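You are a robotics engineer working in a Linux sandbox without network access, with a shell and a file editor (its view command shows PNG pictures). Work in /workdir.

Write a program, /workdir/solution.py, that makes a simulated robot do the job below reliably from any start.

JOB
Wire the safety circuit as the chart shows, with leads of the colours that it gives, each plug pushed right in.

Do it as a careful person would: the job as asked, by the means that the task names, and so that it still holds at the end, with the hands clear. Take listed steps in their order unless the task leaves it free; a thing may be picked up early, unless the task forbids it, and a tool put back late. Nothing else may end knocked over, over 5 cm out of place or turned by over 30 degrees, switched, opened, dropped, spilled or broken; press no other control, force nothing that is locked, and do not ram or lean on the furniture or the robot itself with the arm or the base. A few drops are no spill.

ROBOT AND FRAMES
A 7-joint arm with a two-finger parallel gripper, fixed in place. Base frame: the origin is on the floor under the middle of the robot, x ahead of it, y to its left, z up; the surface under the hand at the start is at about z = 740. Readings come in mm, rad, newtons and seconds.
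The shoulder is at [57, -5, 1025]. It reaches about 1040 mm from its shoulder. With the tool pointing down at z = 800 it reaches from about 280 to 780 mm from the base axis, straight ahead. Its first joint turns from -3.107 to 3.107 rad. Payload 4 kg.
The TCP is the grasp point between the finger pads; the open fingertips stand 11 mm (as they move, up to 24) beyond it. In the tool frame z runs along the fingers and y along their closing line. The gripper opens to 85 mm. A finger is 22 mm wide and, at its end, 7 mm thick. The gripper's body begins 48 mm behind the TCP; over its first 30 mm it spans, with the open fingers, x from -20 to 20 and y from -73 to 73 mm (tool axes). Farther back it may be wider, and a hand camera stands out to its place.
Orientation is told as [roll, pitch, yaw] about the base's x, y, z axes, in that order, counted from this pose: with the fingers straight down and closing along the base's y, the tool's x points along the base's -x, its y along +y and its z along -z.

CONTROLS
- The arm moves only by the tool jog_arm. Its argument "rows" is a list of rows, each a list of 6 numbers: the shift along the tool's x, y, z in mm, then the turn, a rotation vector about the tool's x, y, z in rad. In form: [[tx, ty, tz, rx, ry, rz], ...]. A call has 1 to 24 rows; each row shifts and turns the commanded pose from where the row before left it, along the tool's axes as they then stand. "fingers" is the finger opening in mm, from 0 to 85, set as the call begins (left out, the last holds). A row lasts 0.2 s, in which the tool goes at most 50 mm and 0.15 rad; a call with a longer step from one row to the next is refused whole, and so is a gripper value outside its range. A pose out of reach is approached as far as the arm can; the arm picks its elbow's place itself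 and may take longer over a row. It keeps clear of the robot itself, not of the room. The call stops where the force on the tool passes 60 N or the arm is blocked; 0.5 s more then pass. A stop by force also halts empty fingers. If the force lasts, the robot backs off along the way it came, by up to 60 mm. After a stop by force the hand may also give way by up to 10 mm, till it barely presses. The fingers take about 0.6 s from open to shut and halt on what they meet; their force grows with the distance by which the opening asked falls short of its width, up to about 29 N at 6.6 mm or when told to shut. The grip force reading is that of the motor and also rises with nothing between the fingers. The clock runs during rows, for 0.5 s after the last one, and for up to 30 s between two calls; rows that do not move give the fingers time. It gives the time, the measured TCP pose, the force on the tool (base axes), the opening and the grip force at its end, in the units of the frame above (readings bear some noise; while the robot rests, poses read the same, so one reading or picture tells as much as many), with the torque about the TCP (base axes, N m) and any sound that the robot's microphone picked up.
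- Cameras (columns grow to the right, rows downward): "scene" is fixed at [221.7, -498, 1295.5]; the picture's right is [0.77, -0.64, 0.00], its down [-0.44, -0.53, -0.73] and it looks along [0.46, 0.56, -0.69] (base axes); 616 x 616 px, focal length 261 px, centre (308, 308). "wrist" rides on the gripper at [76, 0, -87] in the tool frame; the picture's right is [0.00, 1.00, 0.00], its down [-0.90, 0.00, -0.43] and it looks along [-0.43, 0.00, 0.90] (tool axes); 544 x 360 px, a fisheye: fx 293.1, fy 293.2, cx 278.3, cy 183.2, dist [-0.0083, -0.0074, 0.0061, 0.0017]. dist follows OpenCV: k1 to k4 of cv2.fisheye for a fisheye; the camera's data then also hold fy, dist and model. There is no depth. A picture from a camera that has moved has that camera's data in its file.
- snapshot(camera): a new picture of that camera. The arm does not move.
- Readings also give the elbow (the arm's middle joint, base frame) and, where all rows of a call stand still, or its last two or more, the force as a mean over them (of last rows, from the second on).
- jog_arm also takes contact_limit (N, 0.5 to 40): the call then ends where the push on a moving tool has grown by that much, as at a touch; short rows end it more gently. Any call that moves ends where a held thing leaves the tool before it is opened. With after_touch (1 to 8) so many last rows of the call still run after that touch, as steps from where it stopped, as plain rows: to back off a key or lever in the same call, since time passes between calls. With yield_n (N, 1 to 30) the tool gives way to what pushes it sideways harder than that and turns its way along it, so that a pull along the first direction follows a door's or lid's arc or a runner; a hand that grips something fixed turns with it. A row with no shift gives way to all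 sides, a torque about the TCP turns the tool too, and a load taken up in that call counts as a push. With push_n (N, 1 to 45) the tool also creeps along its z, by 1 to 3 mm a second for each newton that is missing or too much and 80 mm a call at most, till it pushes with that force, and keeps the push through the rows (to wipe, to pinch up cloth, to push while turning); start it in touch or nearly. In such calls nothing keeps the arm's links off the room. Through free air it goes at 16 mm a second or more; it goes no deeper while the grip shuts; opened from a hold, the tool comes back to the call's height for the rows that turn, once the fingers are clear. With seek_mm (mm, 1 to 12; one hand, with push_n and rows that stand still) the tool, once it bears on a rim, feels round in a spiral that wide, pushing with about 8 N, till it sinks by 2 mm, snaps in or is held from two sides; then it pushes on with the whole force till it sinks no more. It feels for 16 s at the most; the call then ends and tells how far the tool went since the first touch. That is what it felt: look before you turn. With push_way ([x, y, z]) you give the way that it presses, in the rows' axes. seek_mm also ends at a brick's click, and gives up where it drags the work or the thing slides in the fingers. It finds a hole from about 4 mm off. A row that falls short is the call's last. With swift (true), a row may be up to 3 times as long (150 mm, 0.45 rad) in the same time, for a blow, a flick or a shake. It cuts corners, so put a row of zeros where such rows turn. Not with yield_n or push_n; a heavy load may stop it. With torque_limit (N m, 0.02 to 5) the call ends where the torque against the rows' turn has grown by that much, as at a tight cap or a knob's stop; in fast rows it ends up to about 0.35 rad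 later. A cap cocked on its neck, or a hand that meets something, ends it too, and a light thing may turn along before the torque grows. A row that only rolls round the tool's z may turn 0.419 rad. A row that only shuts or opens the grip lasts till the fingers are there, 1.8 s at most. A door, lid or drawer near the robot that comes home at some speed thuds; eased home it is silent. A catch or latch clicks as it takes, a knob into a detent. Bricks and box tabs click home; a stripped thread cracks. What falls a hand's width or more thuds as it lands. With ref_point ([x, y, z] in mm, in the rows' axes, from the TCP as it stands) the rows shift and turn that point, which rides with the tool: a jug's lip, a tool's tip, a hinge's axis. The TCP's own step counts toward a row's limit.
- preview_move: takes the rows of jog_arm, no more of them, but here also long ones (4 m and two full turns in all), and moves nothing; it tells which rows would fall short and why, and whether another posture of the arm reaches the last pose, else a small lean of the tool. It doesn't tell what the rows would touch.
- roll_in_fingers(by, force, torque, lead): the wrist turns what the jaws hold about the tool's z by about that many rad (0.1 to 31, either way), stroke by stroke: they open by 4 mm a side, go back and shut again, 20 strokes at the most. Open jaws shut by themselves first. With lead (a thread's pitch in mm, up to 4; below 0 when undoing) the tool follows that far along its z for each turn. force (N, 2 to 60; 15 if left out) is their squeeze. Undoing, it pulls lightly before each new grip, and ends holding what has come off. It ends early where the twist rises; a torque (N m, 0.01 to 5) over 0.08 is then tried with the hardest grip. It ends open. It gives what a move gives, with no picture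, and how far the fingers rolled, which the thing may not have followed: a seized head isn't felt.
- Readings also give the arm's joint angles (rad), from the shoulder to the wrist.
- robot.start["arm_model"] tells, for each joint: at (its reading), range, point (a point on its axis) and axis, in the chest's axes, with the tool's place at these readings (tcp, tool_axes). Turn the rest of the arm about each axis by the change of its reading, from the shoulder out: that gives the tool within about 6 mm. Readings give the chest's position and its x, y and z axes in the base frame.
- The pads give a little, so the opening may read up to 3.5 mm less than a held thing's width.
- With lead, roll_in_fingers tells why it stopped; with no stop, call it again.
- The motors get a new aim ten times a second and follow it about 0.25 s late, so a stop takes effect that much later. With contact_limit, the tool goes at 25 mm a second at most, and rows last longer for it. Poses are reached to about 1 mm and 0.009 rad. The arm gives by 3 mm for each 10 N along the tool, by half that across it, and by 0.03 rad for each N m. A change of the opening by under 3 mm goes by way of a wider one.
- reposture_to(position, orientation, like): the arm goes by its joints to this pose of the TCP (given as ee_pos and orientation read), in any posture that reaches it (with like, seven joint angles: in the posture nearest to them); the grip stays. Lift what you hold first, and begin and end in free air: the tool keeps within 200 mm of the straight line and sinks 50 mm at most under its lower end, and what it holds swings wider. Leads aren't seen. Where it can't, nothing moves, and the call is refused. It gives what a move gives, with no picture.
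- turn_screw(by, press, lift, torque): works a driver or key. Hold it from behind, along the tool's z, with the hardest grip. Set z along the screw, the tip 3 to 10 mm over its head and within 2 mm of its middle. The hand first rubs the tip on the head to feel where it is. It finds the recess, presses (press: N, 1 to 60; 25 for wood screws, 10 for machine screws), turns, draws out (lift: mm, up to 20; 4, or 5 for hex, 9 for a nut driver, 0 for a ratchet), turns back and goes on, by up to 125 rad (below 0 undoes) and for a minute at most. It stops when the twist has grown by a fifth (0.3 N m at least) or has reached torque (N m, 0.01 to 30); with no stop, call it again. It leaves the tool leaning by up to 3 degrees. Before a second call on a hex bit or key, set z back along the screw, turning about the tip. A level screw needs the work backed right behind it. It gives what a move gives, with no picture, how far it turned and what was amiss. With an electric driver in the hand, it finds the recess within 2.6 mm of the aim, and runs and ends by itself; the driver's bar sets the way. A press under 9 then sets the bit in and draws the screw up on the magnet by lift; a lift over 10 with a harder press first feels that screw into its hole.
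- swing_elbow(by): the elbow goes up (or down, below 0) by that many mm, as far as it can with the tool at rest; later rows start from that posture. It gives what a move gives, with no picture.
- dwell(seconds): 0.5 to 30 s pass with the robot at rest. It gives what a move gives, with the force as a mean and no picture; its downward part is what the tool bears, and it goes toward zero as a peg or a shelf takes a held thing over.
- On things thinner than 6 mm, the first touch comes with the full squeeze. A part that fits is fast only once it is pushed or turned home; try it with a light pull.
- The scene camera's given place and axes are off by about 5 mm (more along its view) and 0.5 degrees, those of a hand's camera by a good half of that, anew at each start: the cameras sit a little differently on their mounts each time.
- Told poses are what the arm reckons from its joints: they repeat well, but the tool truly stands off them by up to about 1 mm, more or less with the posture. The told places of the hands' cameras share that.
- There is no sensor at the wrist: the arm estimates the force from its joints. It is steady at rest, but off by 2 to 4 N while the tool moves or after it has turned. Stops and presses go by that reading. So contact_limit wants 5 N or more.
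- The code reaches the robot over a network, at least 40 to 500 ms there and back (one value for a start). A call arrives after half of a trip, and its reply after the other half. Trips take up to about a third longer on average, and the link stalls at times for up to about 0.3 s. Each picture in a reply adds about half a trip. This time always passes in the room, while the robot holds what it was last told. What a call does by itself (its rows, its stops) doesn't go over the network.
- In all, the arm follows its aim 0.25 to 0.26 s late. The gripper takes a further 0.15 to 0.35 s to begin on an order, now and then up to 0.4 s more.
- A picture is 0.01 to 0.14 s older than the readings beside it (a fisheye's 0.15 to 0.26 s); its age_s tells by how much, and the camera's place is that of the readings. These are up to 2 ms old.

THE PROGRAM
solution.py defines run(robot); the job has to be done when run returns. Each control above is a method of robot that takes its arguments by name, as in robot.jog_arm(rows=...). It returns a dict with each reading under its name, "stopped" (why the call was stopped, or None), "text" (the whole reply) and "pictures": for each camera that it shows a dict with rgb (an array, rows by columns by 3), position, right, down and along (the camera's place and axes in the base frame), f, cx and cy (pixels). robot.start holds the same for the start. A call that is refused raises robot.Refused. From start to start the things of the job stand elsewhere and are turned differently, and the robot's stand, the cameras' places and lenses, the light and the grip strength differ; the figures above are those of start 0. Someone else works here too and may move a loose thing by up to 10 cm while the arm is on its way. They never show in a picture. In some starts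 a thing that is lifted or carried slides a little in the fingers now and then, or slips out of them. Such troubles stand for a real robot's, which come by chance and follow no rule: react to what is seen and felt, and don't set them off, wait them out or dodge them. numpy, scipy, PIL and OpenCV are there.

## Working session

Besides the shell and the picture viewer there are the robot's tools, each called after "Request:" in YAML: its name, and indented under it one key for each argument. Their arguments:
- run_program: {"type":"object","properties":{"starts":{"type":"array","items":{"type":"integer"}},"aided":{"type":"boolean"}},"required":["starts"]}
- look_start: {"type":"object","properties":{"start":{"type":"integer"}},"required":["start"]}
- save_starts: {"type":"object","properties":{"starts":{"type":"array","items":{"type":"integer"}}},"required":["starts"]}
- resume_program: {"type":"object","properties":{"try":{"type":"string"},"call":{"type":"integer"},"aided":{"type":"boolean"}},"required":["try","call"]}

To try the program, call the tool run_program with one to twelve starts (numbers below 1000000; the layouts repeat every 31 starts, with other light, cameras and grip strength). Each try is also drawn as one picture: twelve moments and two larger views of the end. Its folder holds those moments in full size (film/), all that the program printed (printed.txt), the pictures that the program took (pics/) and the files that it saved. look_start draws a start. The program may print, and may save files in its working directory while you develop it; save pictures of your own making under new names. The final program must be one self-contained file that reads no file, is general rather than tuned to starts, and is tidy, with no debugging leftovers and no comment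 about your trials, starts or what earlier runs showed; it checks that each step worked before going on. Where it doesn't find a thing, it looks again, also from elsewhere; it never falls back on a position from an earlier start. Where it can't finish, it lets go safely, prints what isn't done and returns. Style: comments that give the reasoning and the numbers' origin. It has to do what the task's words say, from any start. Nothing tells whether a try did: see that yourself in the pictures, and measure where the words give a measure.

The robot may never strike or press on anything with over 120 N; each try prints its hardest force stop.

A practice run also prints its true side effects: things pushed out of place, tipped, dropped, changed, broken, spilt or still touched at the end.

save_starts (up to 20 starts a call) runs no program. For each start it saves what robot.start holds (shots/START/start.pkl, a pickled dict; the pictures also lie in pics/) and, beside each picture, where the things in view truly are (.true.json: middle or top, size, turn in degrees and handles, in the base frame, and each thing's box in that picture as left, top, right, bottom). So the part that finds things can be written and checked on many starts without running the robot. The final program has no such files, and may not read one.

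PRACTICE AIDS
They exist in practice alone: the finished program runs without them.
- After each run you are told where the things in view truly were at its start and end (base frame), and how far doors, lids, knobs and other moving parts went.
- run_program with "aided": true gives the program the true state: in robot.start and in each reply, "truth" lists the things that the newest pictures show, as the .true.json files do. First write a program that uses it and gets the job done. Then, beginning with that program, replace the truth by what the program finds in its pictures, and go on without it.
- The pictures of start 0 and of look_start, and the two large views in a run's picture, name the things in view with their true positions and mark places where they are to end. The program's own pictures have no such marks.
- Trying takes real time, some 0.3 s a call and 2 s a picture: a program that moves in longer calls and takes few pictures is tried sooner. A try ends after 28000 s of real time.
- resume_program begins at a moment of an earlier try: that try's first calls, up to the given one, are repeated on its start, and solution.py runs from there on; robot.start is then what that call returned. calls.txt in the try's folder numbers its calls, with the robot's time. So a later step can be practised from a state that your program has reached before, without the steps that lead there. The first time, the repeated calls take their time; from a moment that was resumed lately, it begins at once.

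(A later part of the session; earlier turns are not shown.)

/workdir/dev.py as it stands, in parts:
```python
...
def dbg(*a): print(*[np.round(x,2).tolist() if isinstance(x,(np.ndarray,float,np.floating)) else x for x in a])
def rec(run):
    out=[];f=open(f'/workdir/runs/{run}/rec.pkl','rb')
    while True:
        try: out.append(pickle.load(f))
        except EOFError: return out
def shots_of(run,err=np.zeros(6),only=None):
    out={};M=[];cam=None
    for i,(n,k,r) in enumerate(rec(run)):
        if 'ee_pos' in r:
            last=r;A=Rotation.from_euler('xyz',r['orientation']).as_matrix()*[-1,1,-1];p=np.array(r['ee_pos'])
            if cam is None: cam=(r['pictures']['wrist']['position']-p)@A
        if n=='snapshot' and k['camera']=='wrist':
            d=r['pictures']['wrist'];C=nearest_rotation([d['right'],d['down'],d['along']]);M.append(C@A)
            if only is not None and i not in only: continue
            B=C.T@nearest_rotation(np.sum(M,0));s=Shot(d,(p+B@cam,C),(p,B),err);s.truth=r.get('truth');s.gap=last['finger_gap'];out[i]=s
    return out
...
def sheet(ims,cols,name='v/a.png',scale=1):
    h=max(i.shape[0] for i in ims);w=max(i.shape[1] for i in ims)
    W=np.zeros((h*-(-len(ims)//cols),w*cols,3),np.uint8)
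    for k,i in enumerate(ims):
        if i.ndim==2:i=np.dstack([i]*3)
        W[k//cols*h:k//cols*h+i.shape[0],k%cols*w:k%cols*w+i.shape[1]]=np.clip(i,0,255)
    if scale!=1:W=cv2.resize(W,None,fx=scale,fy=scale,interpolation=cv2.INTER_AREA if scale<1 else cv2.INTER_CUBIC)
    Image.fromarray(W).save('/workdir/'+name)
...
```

Request:
run_program:
  starts: [0,1,10]
  aided: true

```text
start 0: the program ran to its end; ended at 518 s after 349 calls; force stops 0; side effects: none; picture: runs/008_start0/film.png
truly, at the start (base frame, mm): red lead middle [413.0, 405.0, 743.0]; red plug middle [517.0, 358.0, 746.0], turned -124.0 degrees; red plug middle [494.0, 325.0, 746.0], turned -124.0 degrees; red lead middle [400.0, 234.0, 743.0]; red plug middle [509.0, 270.0, 746.0], turned -82.0 degrees; red plug middle [514.0, 230.0, 746.0], turned -82.0 degrees; yellow lead middle [438.0, 176.0, 743.0]; yellow plug middle [552.0, 188.0, 746.0], turned -94.0 degrees; yellow plug middle [549.0, 148.0, 746.0], turned -94.0 degrees; yellow lead middle [433.0, 34.0, 743.0]; yellow plug middle [539.0, 76.0, 746.0], turned -79.0 degrees; yellow plug middle [547.0, 37.0, 746.0], turned -79.0 degrees; blue lead middle [469.0, -90.0, 743.0]; blue plug middle [582.0, -68.0, 746.0], turned -89.0 degrees; blue plug middle [583.0, -108.0, 746.0], turned -89.0 degrees; blue lead middle [468.0, -166.0, 743.0]
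truly, at the end (base frame, mm): red lead middle [413.0, 405.0, 743.0]; red plug middle [517.0, 358.0, 746.0], turned -124.0 degrees; red plug middle [494.0, 325.0, 746.0], turned -124.0 degrees; red lead middle [532.0, 153.0, 764.0]; red plug middle [630.0, 255.0, 774.0], turned -90.0 degrees; red plug middle [630.0, 51.0, 774.0], turned -90.0 degrees; yellow lead middle [522.0, 143.0, 757.0]; yellow plug middle [630.0, 202.0, 774.0], turned -90.0 degrees; yellow plug middle [630.0, 85.0, 774.0], turned -90.0 degrees; yellow lead middle [530.0, 76.0, 759.0]; yellow plug middle [630.0, 168.0, 774.0], turned -90.0 degrees; yellow plug middle [631.0, -17.0, 774.0], turned -90.0 degrees; blue lead middle [542.0, -70.0, 765.0]; blue plug middle [630.0, 17.0, 774.0], turned -90.0 degrees; blue plug middle [630.0, -168.0, 774.0], turned -90.0 degrees; blue lead middle [522.0, -147.0, 759.0]
Stopped: the hand did not get there
12 plugs are in

start 1: the program ran to its end; ended at 724 s after 386 calls; force stops 0; side effects: none; picture: runs/008_start1/film.png
truly, at the start (base frame, mm): red lead middle [370.0, 339.0, 743.0]; red plug middle [462.0, 407.0, 746.0], turned -64.0 degrees; red plug middle [479.0, 371.0, 746.0], turned -64.0 degrees; red lead middle [450.0, 340.0, 746.0]; red plug middle [566.0, 335.0, 746.0], turned -116.0 degrees; red plug middle [549.0, 299.0, 746.0], turned -116.0 degrees; yellow lead middle [450.0, 178.0, 743.0]; yellow plug middle [555.0, 224.0, 746.0], turned -77.0 degrees; yellow plug middle [564.0, 185.0, 746.0], turned -77.0 degrees; yellow lead middle [452.0, 117.0, 743.0]; yellow plug middle [564.0, 141.0, 746.0], turned -88.0 degrees; yellow plug middle [565.0, 101.0, 746.0], turned -88.0 degrees; blue lead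 middle [452.0, 20.0, 746.0]; blue plug middle [563.0, 47.0, 746.0], turned -83.0 degrees; blue plug middle [564.0, 28.0, 746.0], turned -82.0 degrees; blue lead middle [486.0, -25.0, 748.0]
truly, at the end (base frame, mm): red lead middle [528.0, 253.0, 760.0]; red plug middle [630.0, 339.0, 774.0], turned -90.0 degrees; red plug middle [630.0, 169.0, 774.0], turned -90.0 degrees; red lead middle [533.0, 198.0, 761.0]; red plug middle [630.0, 305.0, 774.0], turned -90.0 degrees; red plug middle [627.0, 101.0, 774.0], turned -90.0 degrees; yellow lead middle [592.0, 150.0, 771.0]; yellow plug middle [630.0, 252.0, 774.0], turned -90.0 degrees; yellow plug middle [630.0, 135.0, 774.0], turned -89.0 degrees; yellow lead middle [530.0, 126.0, 758.0]; yellow plug middle [630.0, 218.0, 774.0], turned -90.0 degrees; yellow plug middle [630.0, 33.0, 774.0], turned -90.0 degrees; blue lead middle [530.0, -29.0, 759.0]; blue plug middle [630.0, 67.0, 774.0], turned -90.0 degrees; blue plug middle [631.0, -118.0, 774.0], turned -90.0 degrees; blue lead middle [537.0, -84.0, 762.0]
16 plugs are in

start 10: the program ran to its end; ended at 603 s after 406 calls; force stops 0; side effects: none; picture: runs/008_start10/film.png
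truly, at the start (base frame, mm): red lead middle [538.0, 528.0, 743.0]; red plug middle [650.0, 505.0, 746.0], turned -112.0 degrees; red plug middle [635.0, 468.0, 746.0], turned -112.0 degrees; red lead middle [508.0, 335.0, 743.0]; red plug middle [619.0, 364.0, 746.0], turned -86.0 degrees; red plug middle [622.0, 324.0, 746.0], turned -86.0 degrees; yellow lead middle [469.0, 279.0, 743.0]; yellow plug middle [583.0, 283.0, 746.0], turned -98.0 degrees; yellow plug middle [578.0, 244.0, 746.0], turned -98.0 degrees; yellow lead middle [485.0, 108.0, 743.0]; yellow plug middle [595.0, 140.0, 746.0], turned -84.0 degrees; yellow plug middle [599.0, 100.0, 746.0], turned -84.0 degrees; blue lead middle [529.0, 26.0, 743.0]; blue plug middle [642.0, 45.0, 746.0], turned -91.0 degrees; blue plug middle [642.0, 5.0, 746.0], turned -91.0 degrees; blue lead middle [422.0, -17.0, 743.0]
truly, at the end (base frame, mm): red lead middle [577.0, 303.0, 762.0]; red plug middle [680.0, 389.0, 774.0], turned -90.0 degrees; red plug middle [680.0, 219.0, 774.0], turned -91.0 degrees; red lead middle [583.0, 253.0, 763.0]; red plug middle [680.0, 355.0, 774.0], turned -90.0 degrees; red plug middle [680.0, 151.0, 774.0], turned -90.0 degrees; yellow lead middle [572.0, 241.0, 756.0]; yellow plug middle [680.0, 302.0, 774.0], turned -90.0 degrees; yellow plug middle [680.0, 185.0, 774.0], turned -90.0 degrees; yellow lead middle [580.0, 177.0, 759.0]; yellow plug middle [680.0, 268.0, 774.0], turned -90.0 degrees; yellow plug middle [680.0, 83.0, 774.0], turned -90.0 degrees; blue lead middle [567.0, 61.0, 751.0]; blue plug middle [680.0, 117.0, 774.0], turned -90.0 degrees; blue plug middle [653.0, -51.0, 746.0], turned -131.0 degrees; blue lead middle [573.0, -84.0, 760.0]
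16 plugs are in
```

```bash
cd /workdir && grep -v "\]   \. \|found\|PAIR\|MEASURE" runs/008_start10/log.txt | cut -c1-170 | head -130; tail -1 runs/008_start*/log.txt
```

```text
[13 21] CAL [694.0093184337878, 100.47134262682277, 774.0058088433766, 0.00036419867623552817, -1.8781194137395865, 2.8487458453831644, 1.4124133634184681, 0.004190049578
[15 24] CHART [('red', 0, 4), ('red', 1, 6), ('yellow', 2, 5), ('yellow', 3, 8), ('blue', 7, 12), ('green', 9, 14), ('blue', 10, 13), ('green', 11, 15)]
[27 45] MOVE yellow [574.91, 245.09, 746.57] -> 5
[31 50] GRASP 24 opening 23.0 crowding 0.0 lean [0.08, -0.0]
[38 60] CLOSED [-0.2, -0.01, 0.49] gap 12.9 F [-0.8, -1.0, 0.3]
[40 64] INHAND [-0.71, 0.02, -0.49] tip [-0.71, -0.06, -0.45] climb 0.03 yaw -0.23 support 0.8100000023841858 centre [649.64, 184.84, 773.31]
[43 68] PROBE 0 0 tip [6.64, 0.02, -0.79] F [-4.1, -0.2, -2.0]
[44 70] PUSH 7 tip [15.3, -0.07, -0.82] F [-18.2, -3.4, 3.9] heard: snap
[49 76] SEATED yellow 5 [-0.8, 0.04, 0.55] [(-0.3, 0.97), (0.8, 1.0), (2.8, 0.81), (5.8, 0.55)]
[51 78] MOVE yellow [593.51, 291.95, 746.57] -> 2
[55 83] GRASP 24 opening 23.0 crowding 0.0 lean [0.08, -0.0]
[60 91] CLOSED [0.38, 0.6, 0.09] gap 11.9 F [-0.6, -2.0, -0.2]
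[62 94] INHAND [-1.25, -0.08, -1.17] tip [-1.26, -0.11, -0.48] climb 1.36 yaw -0.34 support 0.8199999928474426 centre [649.16, 301.6, 774.05]
[65 99] PROBE 0 0 tip [7.44, -0.07, -0.16] F [-5.4, -1.7, -0.1]
[66 101] PUSH 7 tip [14.52, 0.03, -0.24] F [-17.5, -5.1, 4.5] heard: snap
[71 107] SEATED yellow 2 [0.36, 0.18, 0.58] [(-0.4, 0.94), (0.9, 0.92), (2.9, 0.81), (5.9, 0.53)]
[73 110] MOVE blue [525.87, -59.36, 746.53] -> 13
[77 116] GRASP 24 opening 23.0 crowding 0.0 lean [0.08, 0.0]
[81 122] CLOSED [0.21, 0.29, -0.41] gap 12.9 F [0.1, 1.3, 0.5]
[83 126] INHAND [-1.26, -0.03, -1.04] tip [-1.27, -0.11, -0.92] climb 0.78 yaw 0.19 support 0.7799999713897705 centre [649.88, -101.62, 773.76]
[87 131] PROBE 0 0 tip [6.43, -0.27, -1.22] F [-4.1, 1.0, -1.7]
[88 133] PUSH 7 tip [14.71, 0.01, -1.4] F [-18.2, 1.7, 5.6] heard: snap
[93 139] SEATED blue 13 [-0.91, -0.46, 0.27] [(-1.4, 0.93), (0.9, 0.98), (2.3, 0.81), (6.5, 0.53)]
[95 141] MOVE blue [558.0, -15.94, 746.53] -> 10
[99 147] GRASP 24 opening 23.0 crowding 0.0 lean [0.08, 0.0]
[103 153] CLOSED [-0.22, 0.45, 0.49] gap 12.9 F [-0.3, 2.1, 0.0]
[105 157] INHAND [0.02, -0.33, 0.07] tip [-0.0, -0.04, -1.28] climb -2.0 yaw 0.68 support 0.6600000262260437 centre [650.69, 14.53, 774.18]
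[109 162] PROBE 0 0 tip [5.5, 0.13, -1.29] F [-5.3, 0.4, -3.3]
[110 164] PUSH 7 tip [15.76, -0.14, -1.25] F [-14.3, 0.5, 5.9] heard: snap
[115 170] SEATED blue 10 [-0.07, -0.41, 0.37] [(0.1, 0.97), (0.1, 0.97), (2.8, 0.83), (5.9, 0.55)]
[117 173] MOVE yellow [592.24, 140.66, 746.55] -> 3
[121 179] GRASP 24 opening 23.0 crowding 0.0 lean [0.08, 0.0]
[125 186] CLOSED [0.21, 0.26, -0.51] gap 12.9 F [0.6, -0.3, -0.2]
[127 189] INHAND [-1.16, -0.01, -0.57] tip [-1.16, -0.18, -0.22] climb 0.79 yaw -0.15 support 0.8100000023841858 centre [649.89, 268.63, 773.3]
[131 195] PROBE 0 0 tip [5.93, 0.1, -0.58] F [-3.4, -0.7, -0.6]
[132 197] PUSH 7 tip [15.05, -0.25, -0.5] F [-16.8, -3.5, 5.5] heard: snap
[137 202] SEATED yellow 3 [0.3, -0.07, 0.63] [(-0.3, 0.97), (0.9, 0.94), (3.1, 0.78), (5.9, 0.55)]
[139 205] MOVE yellow [603.29, 108.14, 746.54] -> 8
[143 210] GRASP 24 opening 23.0 crowding 0.0 lean [0.08, -0.0]
[147 217] CLOSED [-0.18, -0.37, 0.29] gap 12.9 F [1.0, -0.7, -0.9]
[149 221] INHAND [-0.94, 0.0, -0.46] tip [-0.94, -0.17, -1.03] climb -0.58 yaw -0.4 support 0.7900000214576721 centre [649.67, 83.69, 774.03]
[151 224] PROBE 0 0 tip [6.82, -0.05, -1.35] F [-4.3, 0.3, -3.4]
[152 226] PUSH 7 tip [15.08, -0.17, -1.58] F [-18.4, -1.5, 4.1] heard: snap
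[157 232] SEATED yellow 8 [-0.02, 0.22, 0.6] [(0.0, 1.0), (1.0, 1.0), (2.9, 0.81), (6.5, 0.56)]
[159 234] MOVE blue [638.82, 5.04, 746.52] -> 12
[163 239] GRASP 16 opening 23.0 crowding 107.75 lean [0.08, 0.0]
[167 245] SETBACK the hand did not get there
[171 251] MOVE blue [639.08, 44.69, 746.54] -> 7
[175 256] GRASP 24 opening 23.0 crowding 0.0 lean [0.08, 0.0]
[179 263] CLOSED [0.01, 0.47, -0.11] gap 12.9 F [0.2, -1.1, -0.2]
[181 266] INHAND [-0.93, 0.01, -1.43] tip [-0.93, -0.15, -1.5] climb -0.49 yaw -0.49 support 0.8199999928474426 centre [649.66, 117.3, 771.91]
[183 269] PROBE 0 0 tip [6.44, 0.02, -1.59] F [-2.3, 0.9, -4.2]
[184 271] PUSH 7 tip [14.6, -0.02, -1.62] F [-20.5, -0.4, 4.9] heard: snap
[189 277] SEATED blue 7 [0.09, -0.22, 0.38] [(-0.1, 1.0), (-0.0, 1.0), (2.3, 0.81), (6.0, 0.5)]
[191 279] MOVE blue [640.28, 6.66, 746.51] -> 12
[195 284] GRASP 16 opening 23.0 crowding 42.5 lean [0.08, -0.0]
[200 292] CLOSED [0.57, 0.89, 0.39] gap 12.2 F [1.7, 0.0, -0.9]
[202 295] INHAND [-3.56, -0.18, -1.87] tip [-3.58, 0.2, -1.22] climb 1.1 yaw 2.99 support 0.6399999856948853 centre [647.74, -36.81, 777.94]
[205 298] SETBACK the hand did not get there
[209 304] MOVE blue [660.25, -15.74, 746.56] -> 12
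[213 309] GRASP 24 opening 23.0 crowding 0.0 lean [0.31, -0.1]
[218 317] CLOSED [-0.12, -0.79, -0.36] gap 11.9 F [0.2, -0.1, 0.4]
[220 320] INHAND [-0.5, -0.0, -1.82] tip [-0.5, 0.22, -2.41] climb -0.76 yaw 0.38 support 0.6800000071525574 centre [649.6, -67.25, 772.83]
[223 325] PROBE 0 0 tip [6.5, -0.31, -1.75] F [-5.7, -1.4, -2.4]
[224 327] PUSH 7 tip [15.61, -0.34, -2.12] F [-16.2, -1.6, 5.0] heard: snap
[229 332] SEATED blue 12 [-0.8, -0.27, 0.14] [(-0.9, 0.9), (0.8, 0.9), (2.9, 0.72), (6.2, 0.52)]
[231 336] MOVE red [618.8, 324.19, 746.54] -> 6
[235 342] GRASP 24 opening 23.0 crowding 0.0 lean [0.08, 0.0]
[241 351] CLOSED [0.39, -0.63, -0.61] gap 12.9 F [1.0, -0.2, 1.2]
[243 355] INHAND [-0.37, 0.0, -1.33] tip [-0.39, -0.0, -0.4] climb 2.05 yaw 0.19 support 0.7099999785423279 centre [650.41, 150.95, 772.72]
[247 360] PROBE 0 0 tip [7.34, -0.14, -0.59] F [-2.2, -0.6, -0.5]
[248 362] PUSH 7 tip [14.95, 0.13, -0.75] F [-19.0, -1.9, 4.0] heard: snap
[253 368] SEATED red 6 [-0.45, 0.07, 0.57] [(-0.2, 0.97), (0.4, 1.0), (2.5, 0.81), (4.4, 0.47)]
[255 371] MOVE red [617.58, 357.86, 746.55] -> 1
[259 376] GRASP 24 opening 23.0 crowding 0.0 lean [0.16, 0.0]
[263 383] CLOSED [0.06, -0.52, -0.25] gap 11.9 F [-1.5, -1.1, -0.8]
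[265 387] INHAND [-1.01, -0.04, -1.29] tip [-1.01, -0.11, -1.28] climb 0.27 yaw 0.06 support 0.7900000214576721 centre [649.12, 355.92, 773.46]
[267 390] PROBE 0 0 tip [6.67, 0.05, -1.01] F [-3.9, -0.6, -2.4]
[268 393] PUSH 7 tip [15.02, 0.03, -1.17] F [-18.5, -5.6, 3.2] heard: snap
[273 398] SEATED red 1 [-0.17, 0.15, 0.55] [(0.2, 1.0), (0.2, 1.0), (2.5, 0.83), (4.0, 0.47)]
[275 403] MOVE green [603.99, -143.51, 746.51] -> 9
[279 408] GRASP 24 opening 23.0 crowding 0.0 lean [0.08, 0.0]
[283 415] CLOSED [0.23, 0.26, -0.21] gap 12.9 F [-0.8, 0.8, -0.2]
[285 419] INHAND [-4.45, 0.04, -3.01] tip [-4.83, 0.24, 1.94] climb 8.77 yaw 0.25 support 0.8299999833106995 centre [645.92, 48.9, 772.31]
[287 422] PROBE 0 0 tip [-3.24, 0.13, 0.47] F [-23.1, 2.1, 6.5]
[292 429] PROBE 0 3 tip [4.19, -0.22, 2.0] F [-10.6, 1.6, 0.2]
[293 431] PUSH 7 tip [12.08, -0.08, -1.8] F [-23.2, 0.2, 2.6] heard: snap
[298 437] SEATED green 9 [0.26, -0.43, 0.36] [(-0.3, 0.97), (-0.2, 0.94), (2.1, 0.83), (6.7, 0.53)]
[300 440] MOVE green [621.47, -161.38, 746.48] -> 14
[304 446] GRASP 24 opening 23.0 crowding 0.0 lean [0.08, 0.0]
[309 454] CLOSED [0.21, 0.85, -0.01] gap 11.9 F [1.3, 0.6, 0.6]
[311 458] INHAND [-1.46, -0.01, -1.31] tip [-1.46, -0.18, -1.0] climb 0.61 yaw -0.36 support 0.5799999833106995 centre [649.14, -155.28, 773.26]
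[313 461] PROBE 0 0 tip [5.82, -0.28, -0.88] F [-2.6, 1.8, -1.9]
[314 464] PUSH 7 tip [14.61, -0.48, -1.04] F [-16.4, 2.0, 5.1] heard: snap
[319 469] SEATED green 14 [0.68, 0.05, 0.39] [(-0.7, 1.0), (0.7, 0.99), (1.8, 0.82), (-3.1, 0.5)]
[321 473] MOVE red [632.53, 469.89, 746.55] -> 4
[325 478] GRASP 24 opening 23.0 crowding 0.0 lean [0.24, -0.0]
[330 486] CLOSED [-0.07, -0.23, 0.17] gap 12.2 F [-0.1, 0.7, 0.6]
[332 491] INHAND [-1.78, -0.12, -3.32] tip [-1.79, -0.6, -2.54] climb 1.27 yaw -0.94 support 0.9100000262260437 centre [649.2, 219.63, 771.36]
[334 495] PROBE 0 0 tip [6.24, 0.27, -2.12] F [-4.6, 2.8, -2.6]
[335 497] PUSH 7 tip [13.8, 0.21, -3.09] F [-20.7, -0.5, 3.9] heard: snap
[340 502] SEATED red 4 [0.26, 0.39, 0.58] [(-0.3, 1.0), (0.7, 1.0), (2.6, 0.81), (6.4, 0.58)]
[342 505] MOVE red [623.89, 435.9, 746.52] -> 0
[346 511] GRASP 24 opening 23.0 crowding 0.0 lean [0.16, 0.0]
[350 517] CLOSED [-0.96, 0.01, 0.25] gap 11.9 F [0.3, 1.4, -0.1]
[352 521] INHAND [-1.16, -0.01, -1.26] tip [-1.16, 0.09, -1.04] climb 0.24 yaw 0.33 support 0.7099999785423279 centre [649.7, 389.53, 772.26]
[355 525] PROBE 0 0 tip [6.35, -0.12, -0.77] F [-5.2, 0.8, -2.9]
[356 527] PUSH 7 tip [14.94, -0.17, -0.85] F [-19.0, -5.1, 2.3] heard: snap
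[361 533] SEATED red 0 [0.11, 0.25, 0.58] [(-0.1, 1.0), (0.1, 0.94), (2.5, 0.81), (6.2, 0.55)]
[363 537] MOVE green [528.14, -226.07, 746.51] -> 11
[367 542] GRASP 24 opening 23.0 crowding 0.0 lean [0.08, 0.0]
[372 550] CLOSED [-0.23, 0.29, -0.51] gap 12.9 F [-0.4, -0.3, 0.4]
[374 555] INHAND [-1.07, -0.05, -1.14] tip [-1.08, -0.37, -1.12] climb -0.17 yaw -0.71 support 0.6200000047683716 centre [649.53, -19.02, 772.8]
[376 558] PROBE 0 0 tip [6.97, -0.03, -1.1] F [-4.7, -2.5, -0.4]
[377 561] PUSH 7 tip [14.93, -0.22, -1.23] F [-18.4, -1.6, 6.2] heard: snap
[382 566] SEATED green 11 [0.01, -0.42, 0.43] [(-0.0, 1.0), (0.0, 0.97), (2.4, 0.81), (6.6, 0.53)]
[384 569] MOVE green [518.79, -240.07, 746.44] -> 15
[388 575] GRASP 24 opening 23.0 crowding 0.0 lean [0.08, -0.0]
[394 584] CLOSED [-0.21, 0.59, -0.51] gap 12.2 F [0.5, -0.5, -0.2]
[396 588] INHAND [-0.7, -0.09, -1.27] tip [-0.73, -0.15, 0.08] climb 2.43 yaw -0.06 support 0.5600000023841858 centre [649.56, -188.07, 772.39]
[398 592] PROBE 0 0 tip [6.8, -0.45, 0.08] F [-3.4, -0.2, -1.9]
[399 594] PUSH 7 tip [14.64, -0.32, -0.18] F [-20.6, 3.2, 2.5] heard: snap
[404 600] SEATED green 15 [-0.85, -0.04, 0.25] [(-0.7, 0.94), (0.9, 1.0), (2.1, 0.84), (-3.6, 0.47)]
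[406 603] END real 813.8 cpu 39.4tail: option used in invalid context -- 1
```

View /workdir/runs/008_start10/film.png

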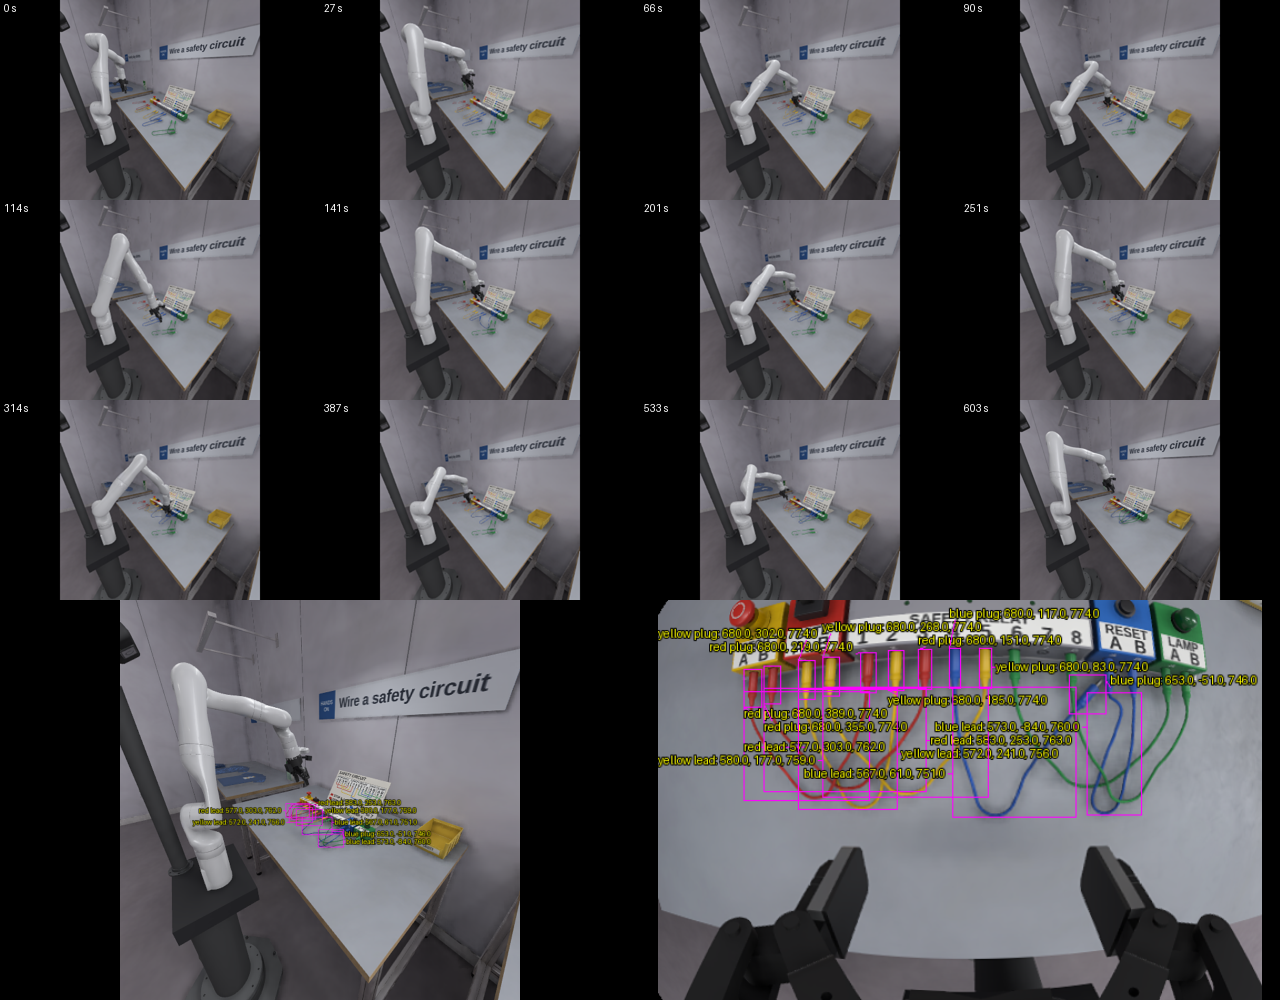

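```bash
cd /workdir && cat > show.py <<'E'
# python show.py RUN idx,idx,a-b [cols] [scale]
from dev import *
run=sys.argv[1];want=[]
for t in sys.argv[2].split(','):
    a=t.split('-');want+=range(int(a[0]),int(a[-1])+1)
L=[]
for i,(n,k,r) in enumerate(rec(run)):
    if i in want and n=='snapshot':
        im=np.array(r['pictures'][k['camera']]['rgb']).copy();cv2.putText(im,str(i),(240,345),0,.8,(255,255,255),2);L.append(im)
sheet(L,int(sys.argv[3]) if len(sys.argv)>3 else 3,scale=float(sys.argv[4]) if len(sys.argv)>4 else 1)
E
python show.py 008_start10 163,195,202,209,220,229,374,382,406; sed -n '/^\[200 /,/^\[207 /p' runs/008_start10/log.txt | cut -c1-200;  sed -n '/^\[164 /,/^\[168 /p' runs/008_start10/log.txt | cut -c1-200
```

```text
[200 292]   . jog 2 {'fingers': 0} [630.1, 11.8, 766.1] [-0.002, 0.082, 2.758] F [1.7, 0.0, -0.9] g 12.2 j7 0.08  
[200 292] CLOSED [0.57, 0.89, 0.39] gap 12.2 F [1.7, 0.0, -0.9]
[201 295]   . jog 12  [636.5, -38.0, 799.3] [-0.039, 0.082, -3.105] F [-5.0, 28.9, 1.7] g 12.2 j7 0.56  
[202 295] INHAND [-3.56, -0.18, -1.87] tip [-3.58, 0.2, -1.22] climb 1.1 yaw 2.99 support 0.6399999856948853 centre [647.74, -36.81, 777.94]
[203 296]   . jog 4  [642.5, -38.1, 798.7] [-0.049, 0.042, -3.1] F [-14.7, 28.0, 1.7] g 12.2 j7 0.53  
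[204 298]   . jog 2  [644.5, -42.2, 797.6] [-0.04, 0.047, -3.103] F [-13.9, 26.6, 0.0] g 12.2 j7 0.53  
[205 298]   . jog 2  [644.6, -42.6, 797.5] [-0.04, 0.047, -3.105] F [-14.3, 26.6, -0.5] g 12.2 j7 0.53  
[205 298] SETBACK the hand did not get there
[206 300]   . jog 2 {'fingers': 22} [644.9, -48.3, 796.5] [-0.028, 0.047, -3.112] F [-13.6, 21.3, -0.8] g 25.5 j7 0.52  
[207 302]   . jog 5  [639.2, -37.0, 822.8] [-0.002, 0.026, -3.124] F [-3.6, 11.3, -24.4] g 24.1 j7 0.45  
[164 241]   . jog 5 {'fingers': 22.999999999999996} [625.9, 5.3, 821.0] [0.0, 0.084, 3.074] F [-0.4, 0.5, -2.2] g 22.8 j7 0.31  
[165 243]   . jog 6  [628.4, 7.0, 785.0] [-0.009, 0.085, 3.072] F [0.0, 2.1, 6.0] g 23.5 j7 0.34  
[166 244]   . jog 2  [628.3, 7.0, 784.8] [-0.009, 0.085, 3.072] F [0.4, 2.1, 5.7] g 23.5 j7 0.34  
[167 245]   . jog 2  [628.4, 7.0, 784.7] [-0.009, 0.085, 3.072] F [0.4, 2.3, 5.6] g 23.5 j7 0.34  
[167 245] SETBACK the hand did not get there
[168 247]   . jog 2 {'fingers': 28.5} [628.6, 7.2, 786.3] [-0.012, 0.089, 3.072] F [0.0, -0.4, -2.2] g 28.6 j7 0.34  
```

View /workdir/v/a.png

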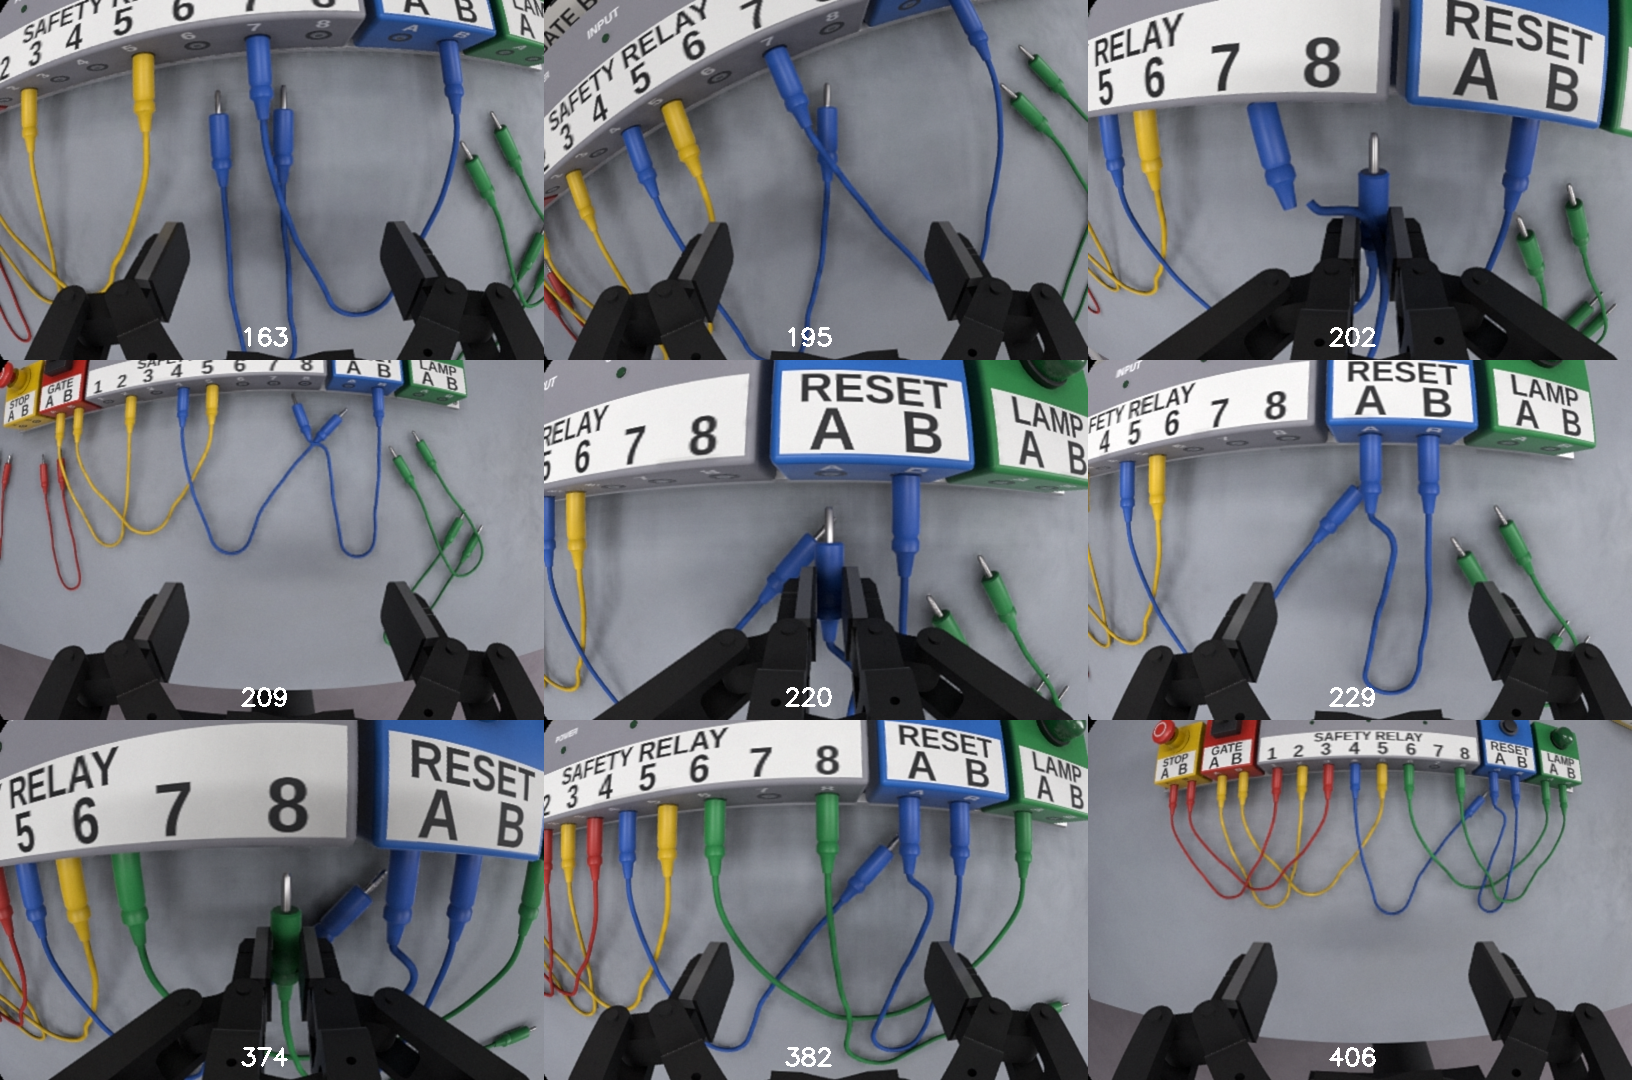

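```bash
cd /workdir && for r in 008_start0 008_start1; do echo == $r; grep "SETBACK\|GRASP.*crowding [1-9]\|PROBE [^0]\|PROBE 0 [^0]\|PUSH 1\|TOUCH\|END" runs/$r/log.txt | cut -c1-150; done; grep -h INHAND runs/008_start[01]/log.txt | cut -c1-125; grep -B14 "SEATED red 6" runs/008_start1/log.txt | cut -c1-170
```

```text
== 008_start0
[74 115] GRASP 24 opening 21.5 crowding 3.5 lean [0.08, 0.0]
[186 286] SETBACK the plug was lost on the way
[214 328] GRASP 22 opening 23.0 crowding 7.0 lean [0.08, 0.0]
[221 338] SETBACK the plug has slid too far in the fingers
[315 480] SETBACK the hand did not get there
[326 492] SETBACK the hand did not get there
[337 504] SETBACK the hand did not get there
[348 516] SETBACK the hand did not get there
[349 518] END real 695.04 cpu 37.32
== 008_start1
[218 403] PUSH 11 tip [14.22, -0.07, -3.9] F [-23.2, -2.2, 3.9] 
[219 405] PUSH 15 tip [16.01, 0.17, -4.26] F [-26.4, -1.6, 4.4] 
[264 494] PROBE 0 3 tip [3.73, -0.24, 1.77] F [-7.4, 1.2, -1.3]
[290 541] PROBE 0 3 tip [4.81, 0.07, 0.89] F [-9.1, -1.1, -0.7]
[354 665] PROBE 0 3 tip [4.54, -0.08, 1.74] F [-7.9, -1.3, 1.8]
[378 709] PROBE 0 3 tip [3.69, 0.23, 1.54] F [-8.3, 1.8, 0.3]
[386 723] END real 916.27 cpu 35.4
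[37 62] INHAND [-0.68, -0.03, -0.78] tip [-0.69, -0.06, 0.26] climb 1.95 yaw -0.23 support 0.8100000023841858 centre [599.16,
[60 95] INHAND [-0.63, -0.1, -0.76] tip [-0.63, -0.1, -0.39] climb 0.51 yaw 0.27 support 0.8299999833106995 centre [599.95, 2
[80 125] INHAND [-0.57, -0.1, -0.44] tip [-0.57, -0.2, -0.09] climb 0.8 yaw -0.2 support 0.8199999928474426 centre [599.72, 1
[101 156] INHAND [-0.79, -0.04, -0.99] tip [-0.8, -0.06, -0.23] climb 1.76 yaw 0.03 support 0.7699999809265137 centre [599.06
[122 189] INHAND [-1.03, -0.08, -1.32] tip [-1.05, -0.11, -0.19] climb 1.77 yaw 0.05 support 0.6899999976158142 centre [599.0
[144 223] INHAND [-0.47, -0.06, -1.25] tip [-0.51, -0.08, 0.24] climb 2.56 yaw 0.37 support 0.7900000214576721 centre [599.64
[166 256] INHAND [-0.74, -0.07, -0.83] tip [-0.74, 0.01, -0.66] climb 0.52 yaw 0.02 support 0.7699999809265137 centre [599.11
[200 308] INHAND [-1.39, 0.02, -1.13] tip [-1.39, -0.07, -0.74] climb 0.83 yaw -0.57 support 0.7200000286102295 centre [599.0
[221 338] INHAND [-0.8, -0.29, -0.79] tip [-0.8, 0.02, -1.46] climb -0.84 yaw 0.31 support 0.44999998807907104 centre [598.96
[235 360] INHAND [-0.96, -0.1, -0.96] tip [-0.96, -0.12, -0.65] climb 0.57 yaw 0.25 support 0.800000011920929 centre [599.34,
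[255 389] INHAND [-0.92, -0.12, -1.14] tip [-0.91, -0.14, -1.17] climb 0.07 yaw 0.27 support 0.7900000214576721 centre [599.4
[276 422] INHAND [-0.64, -0.12, -1.26] tip [-0.65, -0.07, -0.89] climb 0.92 yaw 0.24 support 0.7099999785423279 centre [599.0
[297 454] INHAND [-1.23, 0.03, -1.33] tip [-1.24, -0.0, -0.77] climb 0.87 yaw -0.09 support 0.7099999785423279 centre [599.29
[37 76] INHAND [-4.36, -0.05, -2.58] tip [-4.69, -0.27, 1.95] climb 8.14 yaw -0.51 support 0.7699999809265137 centre [596.03,
[60 119] INHAND [-1.16, -0.02, -0.53] tip [-1.16, -0.09, -0.73] climb -0.33 yaw -0.4 support 0.7699999809265137 centre [598.4
[83 160] INHAND [-0.92, 0.34, 0.58] tip [-0.93, -0.23, -0.17] climb -1.46 yaw -0.77 support 0.7099999785423279 centre [599.5,
[105 198] INHAND [-0.75, 0.14, -0.81] tip [-0.77, 0.16, 0.23] climb 1.83 yaw -0.14 support 0.7599999904632568 centre [599.89,
[129 240] INHAND [-1.24, 0.11, -0.8] tip [-1.24, -0.14, -0.48] climb 0.79 yaw -0.42 support 0.7200000286102295 centre [598.77
[151 280] INHAND [-1.19, -0.07, -1.05] tip [-1.19, -0.22, -0.85] climb 0.38 yaw -0.18 support 0.6700000166893005 centre [598.
[171 316] INHAND [-0.92, -0.02, -0.44] tip [-0.93, 0.24, 0.22] climb 1.14 yaw 0.3 support 0.6499999761581421 centre [599.42, 
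[191 352] INHAND [-0.72, 0.09, -0.62] tip [-0.72, -0.02, -0.26] climb 0.69 yaw -0.76 support 0.8500000238418579 centre [599.1
[213 393] INHAND [-2.53, 0.15, -1.26] tip [-2.58, 0.06, 0.53] climb 2.98 yaw -0.38 support 0.7400000095367432 centre [595.98,
[236 442] INHAND [-0.57, 0.18, -1.1] tip [-0.61, 0.06, 0.27] climb 2.52 yaw 0.02 support 0.7900000214576721 centre [600.39, 3
[256 480] INHAND [-3.48, 0.04, -2.38] tip [-3.82, -0.1, 2.33] climb 8.26 yaw -0.24 support 0.7300000190734863 centre [596.71,
[283 528] INHAND [-4.66, -0.02, -2.74] tip [-5.12, -0.1, 2.58] climb 9.63 yaw 0.06 support 0.6899999976158142 centre [596.17,
[308 575] INHAND [-1.06, 0.08, -0.65] tip [-1.06, 0.02, -0.5] climb 0.33 yaw 0.12 support 0.7300000190734863 centre [599.47, 
[328 614] INHAND [-1.0, 0.1, -0.95] tip [-1.01, -0.05, -0.59] climb 0.94 yaw 0.08 support 0.7599999904632568 centre [599.25, 
[349 655] INHAND [-4.08, 0.19, -2.2] tip [-4.45, -0.03, 2.59] climb 8.64 yaw -0.37 support 0.5799999833106995 centre [595.6, 
[373 700] INHAND [-3.89, 0.18, -2.55] tip [-4.27, 0.11, 2.54] climb 8.79 yaw -0.49 support 0.6299999952316284 centre [596.18,
[214 395]   . jog 4  [605.9, 100.2, 794.4] [0.0, 0.043, -3.141] F [-1.2, 0.6, -1.3] g 12.8 j7 -0.66  
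[215 397]   . jog 2  [606.5, 101.3, 793.5] [0.002, 0.031, -3.142] F [0.2, -0.3, -0.2] g 12.8 j7 -0.65  
[216 399]   . jog 7  [617.8, 101.0, 793.9] [-0.002, 0.038, -3.14] F [-3.6, 0.2, 0.1] g 12.8 j7 -0.64  
[216 399] PROBE 0 0 tip [6.66, 0.07, -0.0] F [-3.6, 0.2, 0.1]
[217 402]   . jog 8  [623.8, 100.9, 792.4] [0.002, 0.016, -3.14] F [-19.9, -1.8, 4.3] g 12.8 j7 -0.61  
[217 402] PUSH 7 tip [12.21, -0.12, -2.21] F [-19.9, -1.8, 4.3] 
[218 403]   . jog 4  [626.0, 100.9, 791.0] [0.003, 0.007, -3.138] F [-23.2, -2.2, 3.9] g 12.8 j7 -0.6  
[218 403] PUSH 11 tip [14.22, -0.07, -3.9] F [-23.2, -2.2, 3.9] 
[219 405]   . jog 4  [627.9, 101.1, 790.8] [-0.002, 0.002, -3.14] F [-26.4, -1.6, 4.4] g 12.8 j7 -0.59  
[219 405] PUSH 15 tip [16.01, 0.17, -4.26] F [-26.4, -1.6, 4.4] 
[220 407]   . jog 3  [627.6, 100.9, 790.8] [-0.009, 0.0, -3.141] F [-3.2, 0.3, 1.1] g 12.8 j7 -0.58  
[221 413]   . jog 2 {'fingers': 22} [627.6, 100.4, 790.5] [-0.005, 0.004, -3.14] F [-0.4, -0.7, 1.0] g 20.9 j7 -0.59  
[222 415]   . jog 5  [627.7, 99.9, 839.2] [-0.002, 0.0, 3.138] F [1.4, -0.5, -0.7] g 22.3 j7 -0.57  
[223 418]   . jog 6 {'fingers': 85} [560.2, 100.2, 838.8] [-0.005, 0.305, 3.142] F [1.4, -2.3, -0.3] g 85.1 j7 -0.96  
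[224 418] SEATED red 6 [-3.7, -0.04, 0.64] [(3.7, 1.0), (3.7, 1.0), (5.1, 0.92), (6.8, 0.75)]
```

```bash
cd /workdir && sed -n '/^\[309 /,/^\[316 /p' runs/008_start0/log.txt | grep -v found | cut -c1-170;  sed -n '/^\[184 /,/^\[187 /p' runs/008_start0/log.txt | cut -c1-240; cat > /tmp/a.py <<'E'
from dev import *
import re
L=[]
for run in ('008_start1','008_start0','008_start10'):
    R=rec(run)
    for l in open(f'runs/{run}/log.txt'):
        if 'INHAND' in l:
            i=int(l[1:].split()[0]);c=np.array(eval(l.split('centre')[1]));d=np.array(eval(re.search(r'INHAND (\[.*?\])',l)[1]))
            T=[t for t in R[i][2]['truth'] if 'plug' in t['name'] and np.linalg.norm(c-t['centre'])<12]
            if T: dbg(run,i,'true-exp',T[0]['centre']-(c-d),'tilt',T[0]['tilt'],'yaw',T[0]['yaw'],'| fit-exp',d,l.split('climb')[1].split()[0])
            if run=='008_start1' and i in(37,60,213,256,283,349) or run=='008_start0' and i in (221,200): L.append(cv2.resize(np.array(R[i][2]['pictures']['wrist']['rgb'])[120:340,225:335],None,fx=3.5,fy=3.5,interpolation=cv2.INTER_CUBIC))
sheet(L,4,'v/b.png',.9)
E
python - < /tmp/a.py; python show.py 008_start0 180,190,212,214,221,225,307,309,311
```

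```text
[184 282]   . jog 3 {'contact_limit': 8} [579.0, -102.9, 766.6] [-0.002, 0.082, 2.649] F [0.6, 0.5, 0.6] g 22.6 j7 -2.55  
[185 284]   . jog 2 {'fingers': 0} [578.9, -103.0, 766.6] [0.0, 0.082, 2.649] F [0.5, 0.3, 0.3] g 12.9 j7 -2.55  
[185 284] CLOSED [0.03, -0.24, 0.3] gap 12.9 F [0.5, 0.3, 0.3]
[186 286]   . jog 12  [591.9, -166.3, 828.3] [0.0, 0.096, 3.126] F [0.7, -0.6, -0.3] g 0.0 j7 -2.07  stopped in row 9: the held thing left the tool; the commanded pose is now the measured one
[186 286] SETBACK the plug was lost on the way
[187 288]   . jog 2 {'fingers': 22} [592.0, -166.5, 828.6] [0.002, 0.096, 3.124] F [0.8, -0.2, -0.4] g 21.8 j7 -2.07  
008_start1 83 true-exp [0.58, -0.08, 0.39] tilt 91 yaw -90.0 | fit-exp [-0.92, 0.34, 0.58] -1.46
008_start1 105 true-exp [0.36, 0.15, -0.28] tilt 91 yaw -90.0 | fit-exp [-0.75, 0.14, -0.81] 1.83
008_start1 129 true-exp [0.99, 0.32, 0.57] tilt 90 yaw -90.0 | fit-exp [-1.24, 0.11, -0.8] 0.79
008_start1 151 true-exp [0.99, 0.03, 0.65] tilt 90 yaw -90.0 | fit-exp [-1.19, -0.07, -1.05] 0.38
008_start1 171 true-exp [0.66, 0.26, 0.58] tilt 90 yaw -90.0 | fit-exp [-0.92, -0.02, -0.44] 1.14
008_start1 191 true-exp [1.13, 0.42, 0.23] tilt 90 yaw -90.0 | fit-exp [-0.72, 0.09, -0.62] 0.69
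008_start1 213 true-exp [0.49, 0.0, 0.1] tilt 91 yaw -90.0 | fit-exp [-2.53, 0.15, -1.26] 2.98
008_start1 236 true-exp [1.04, 0.39, 0.02] tilt 92 yaw -90.0 | fit-exp [-0.57, 0.18, -1.1] 2.52
008_start1 308 true-exp [0.47, 0.33, 0.51] tilt 91 yaw -90.0 | fit-exp [-1.06, 0.08, -0.65] 0.33
008_start1 328 true-exp [0.75, -0.2, 1.03] tilt 90 yaw -90.0 | fit-exp [-1.0, 0.1, -0.95] 0.94
008_start0 37 true-exp [0.16, -0.58, -0.81] tilt 92 yaw -90.0 | fit-exp [-0.68, -0.03, -0.78] 1.95
008_start0 60 true-exp [0.42, -0.61, -1.12] tilt 91 yaw -90.0 | fit-exp [-0.63, -0.1, -0.76] 0.51
008_start0 80 true-exp [0.71, 0.08, -0.51] tilt 91 yaw -90.0 | fit-exp [-0.57, -0.1, -0.44] 0.8
008_start0 101 true-exp [0.15, -0.03, -1.42] tilt 91 yaw -90.0 | fit-exp [-0.79, -0.04, -0.99] 1.76
008_start0 122 true-exp [-0.04, -0.5, -0.76] tilt 92 yaw -90.0 | fit-exp [-1.03, -0.08, -1.32] 1.77
008_start0 144 true-exp [0.89, -0.19, -1.38] tilt 92 yaw -90.0 | fit-exp [-0.47, -0.06, -1.25] 2.56
008_start0 166 true-exp [1.15, -0.24, 0.17] tilt 91 yaw -90.0 | fit-exp [-0.74, -0.07, -0.83] 0.52
008_start0 200 true-exp [-0.46, 0.08, -0.3] tilt 91 yaw -90.0 | fit-exp [-1.39, 0.02, -1.13] 0.83
008_start10 40 true-exp [-0.35, 0.18, 0.2] tilt 91 yaw -90.0 | fit-exp [-0.71, 0.02, -0.49] 0.03
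008_start10 62 true-exp [-0.41, 0.32, -1.22] tilt 91 yaw -90.0 | fit-exp [-1.25, -0.08, -1.17] 1.36
008_start10 83 true-exp [-0.14, 0.59, 0.2] tilt 91 yaw -90.0 | fit-exp [-1.26, -0.03, -1.04] 0.78
008_start10 105 true-exp [0.33, 0.14, -0.11] tilt 91 yaw -90.0 | fit-exp [0.02, -0.33, 0.07] -2.0
008_start10 127 true-exp [-0.05, -0.64, 0.13] tilt 91 yaw -90.0 | fit-exp [-1.16, -0.01, -0.57] 0.79
008_start10 149 true-exp [-0.61, 0.31, 0.51] tilt 91 yaw -90.0 | fit-exp [-0.94, 0.0, -0.46] -0.58
008_start10 181 true-exp [0.41, -0.29, -0.34] tilt 90 yaw -90.0 | fit-exp [-0.93, 0.01, -1.43] -0.49
008_start10 202 true-exp [-0.3, -0.37, 0.19] tilt 90 yaw -88.0 | fit-exp [-3.56, -0.18, -1.87] 1.1
008_start10 220 true-exp [-0.1, 0.25, 0.35] tilt 90 yaw -90.0 | fit-exp [-0.5, -0.0, -1.82] -0.76
008_start10 243 true-exp [0.22, 0.05, -0.05] tilt 92 yaw -90.0 | fit-exp [-0.37, 0.0, -1.33] 2.05
008_start10 265 true-exp [-0.13, 0.04, -0.75] tilt 91 yaw -90.0 | fit-exp [-1.01, -0.04, -1.29] 0.27
008_start10 332 true-exp [0.02, 0.25, -0.68] tilt 91 yaw -91.0 | fit-exp [-1.78, -0.12, -3.32] 1.27
008_start10 352 true-exp [0.14, -0.54, -0.52] tilt 91 yaw -90.0 | fit-exp [-1.16, -0.01, -1.26] 0.24
```

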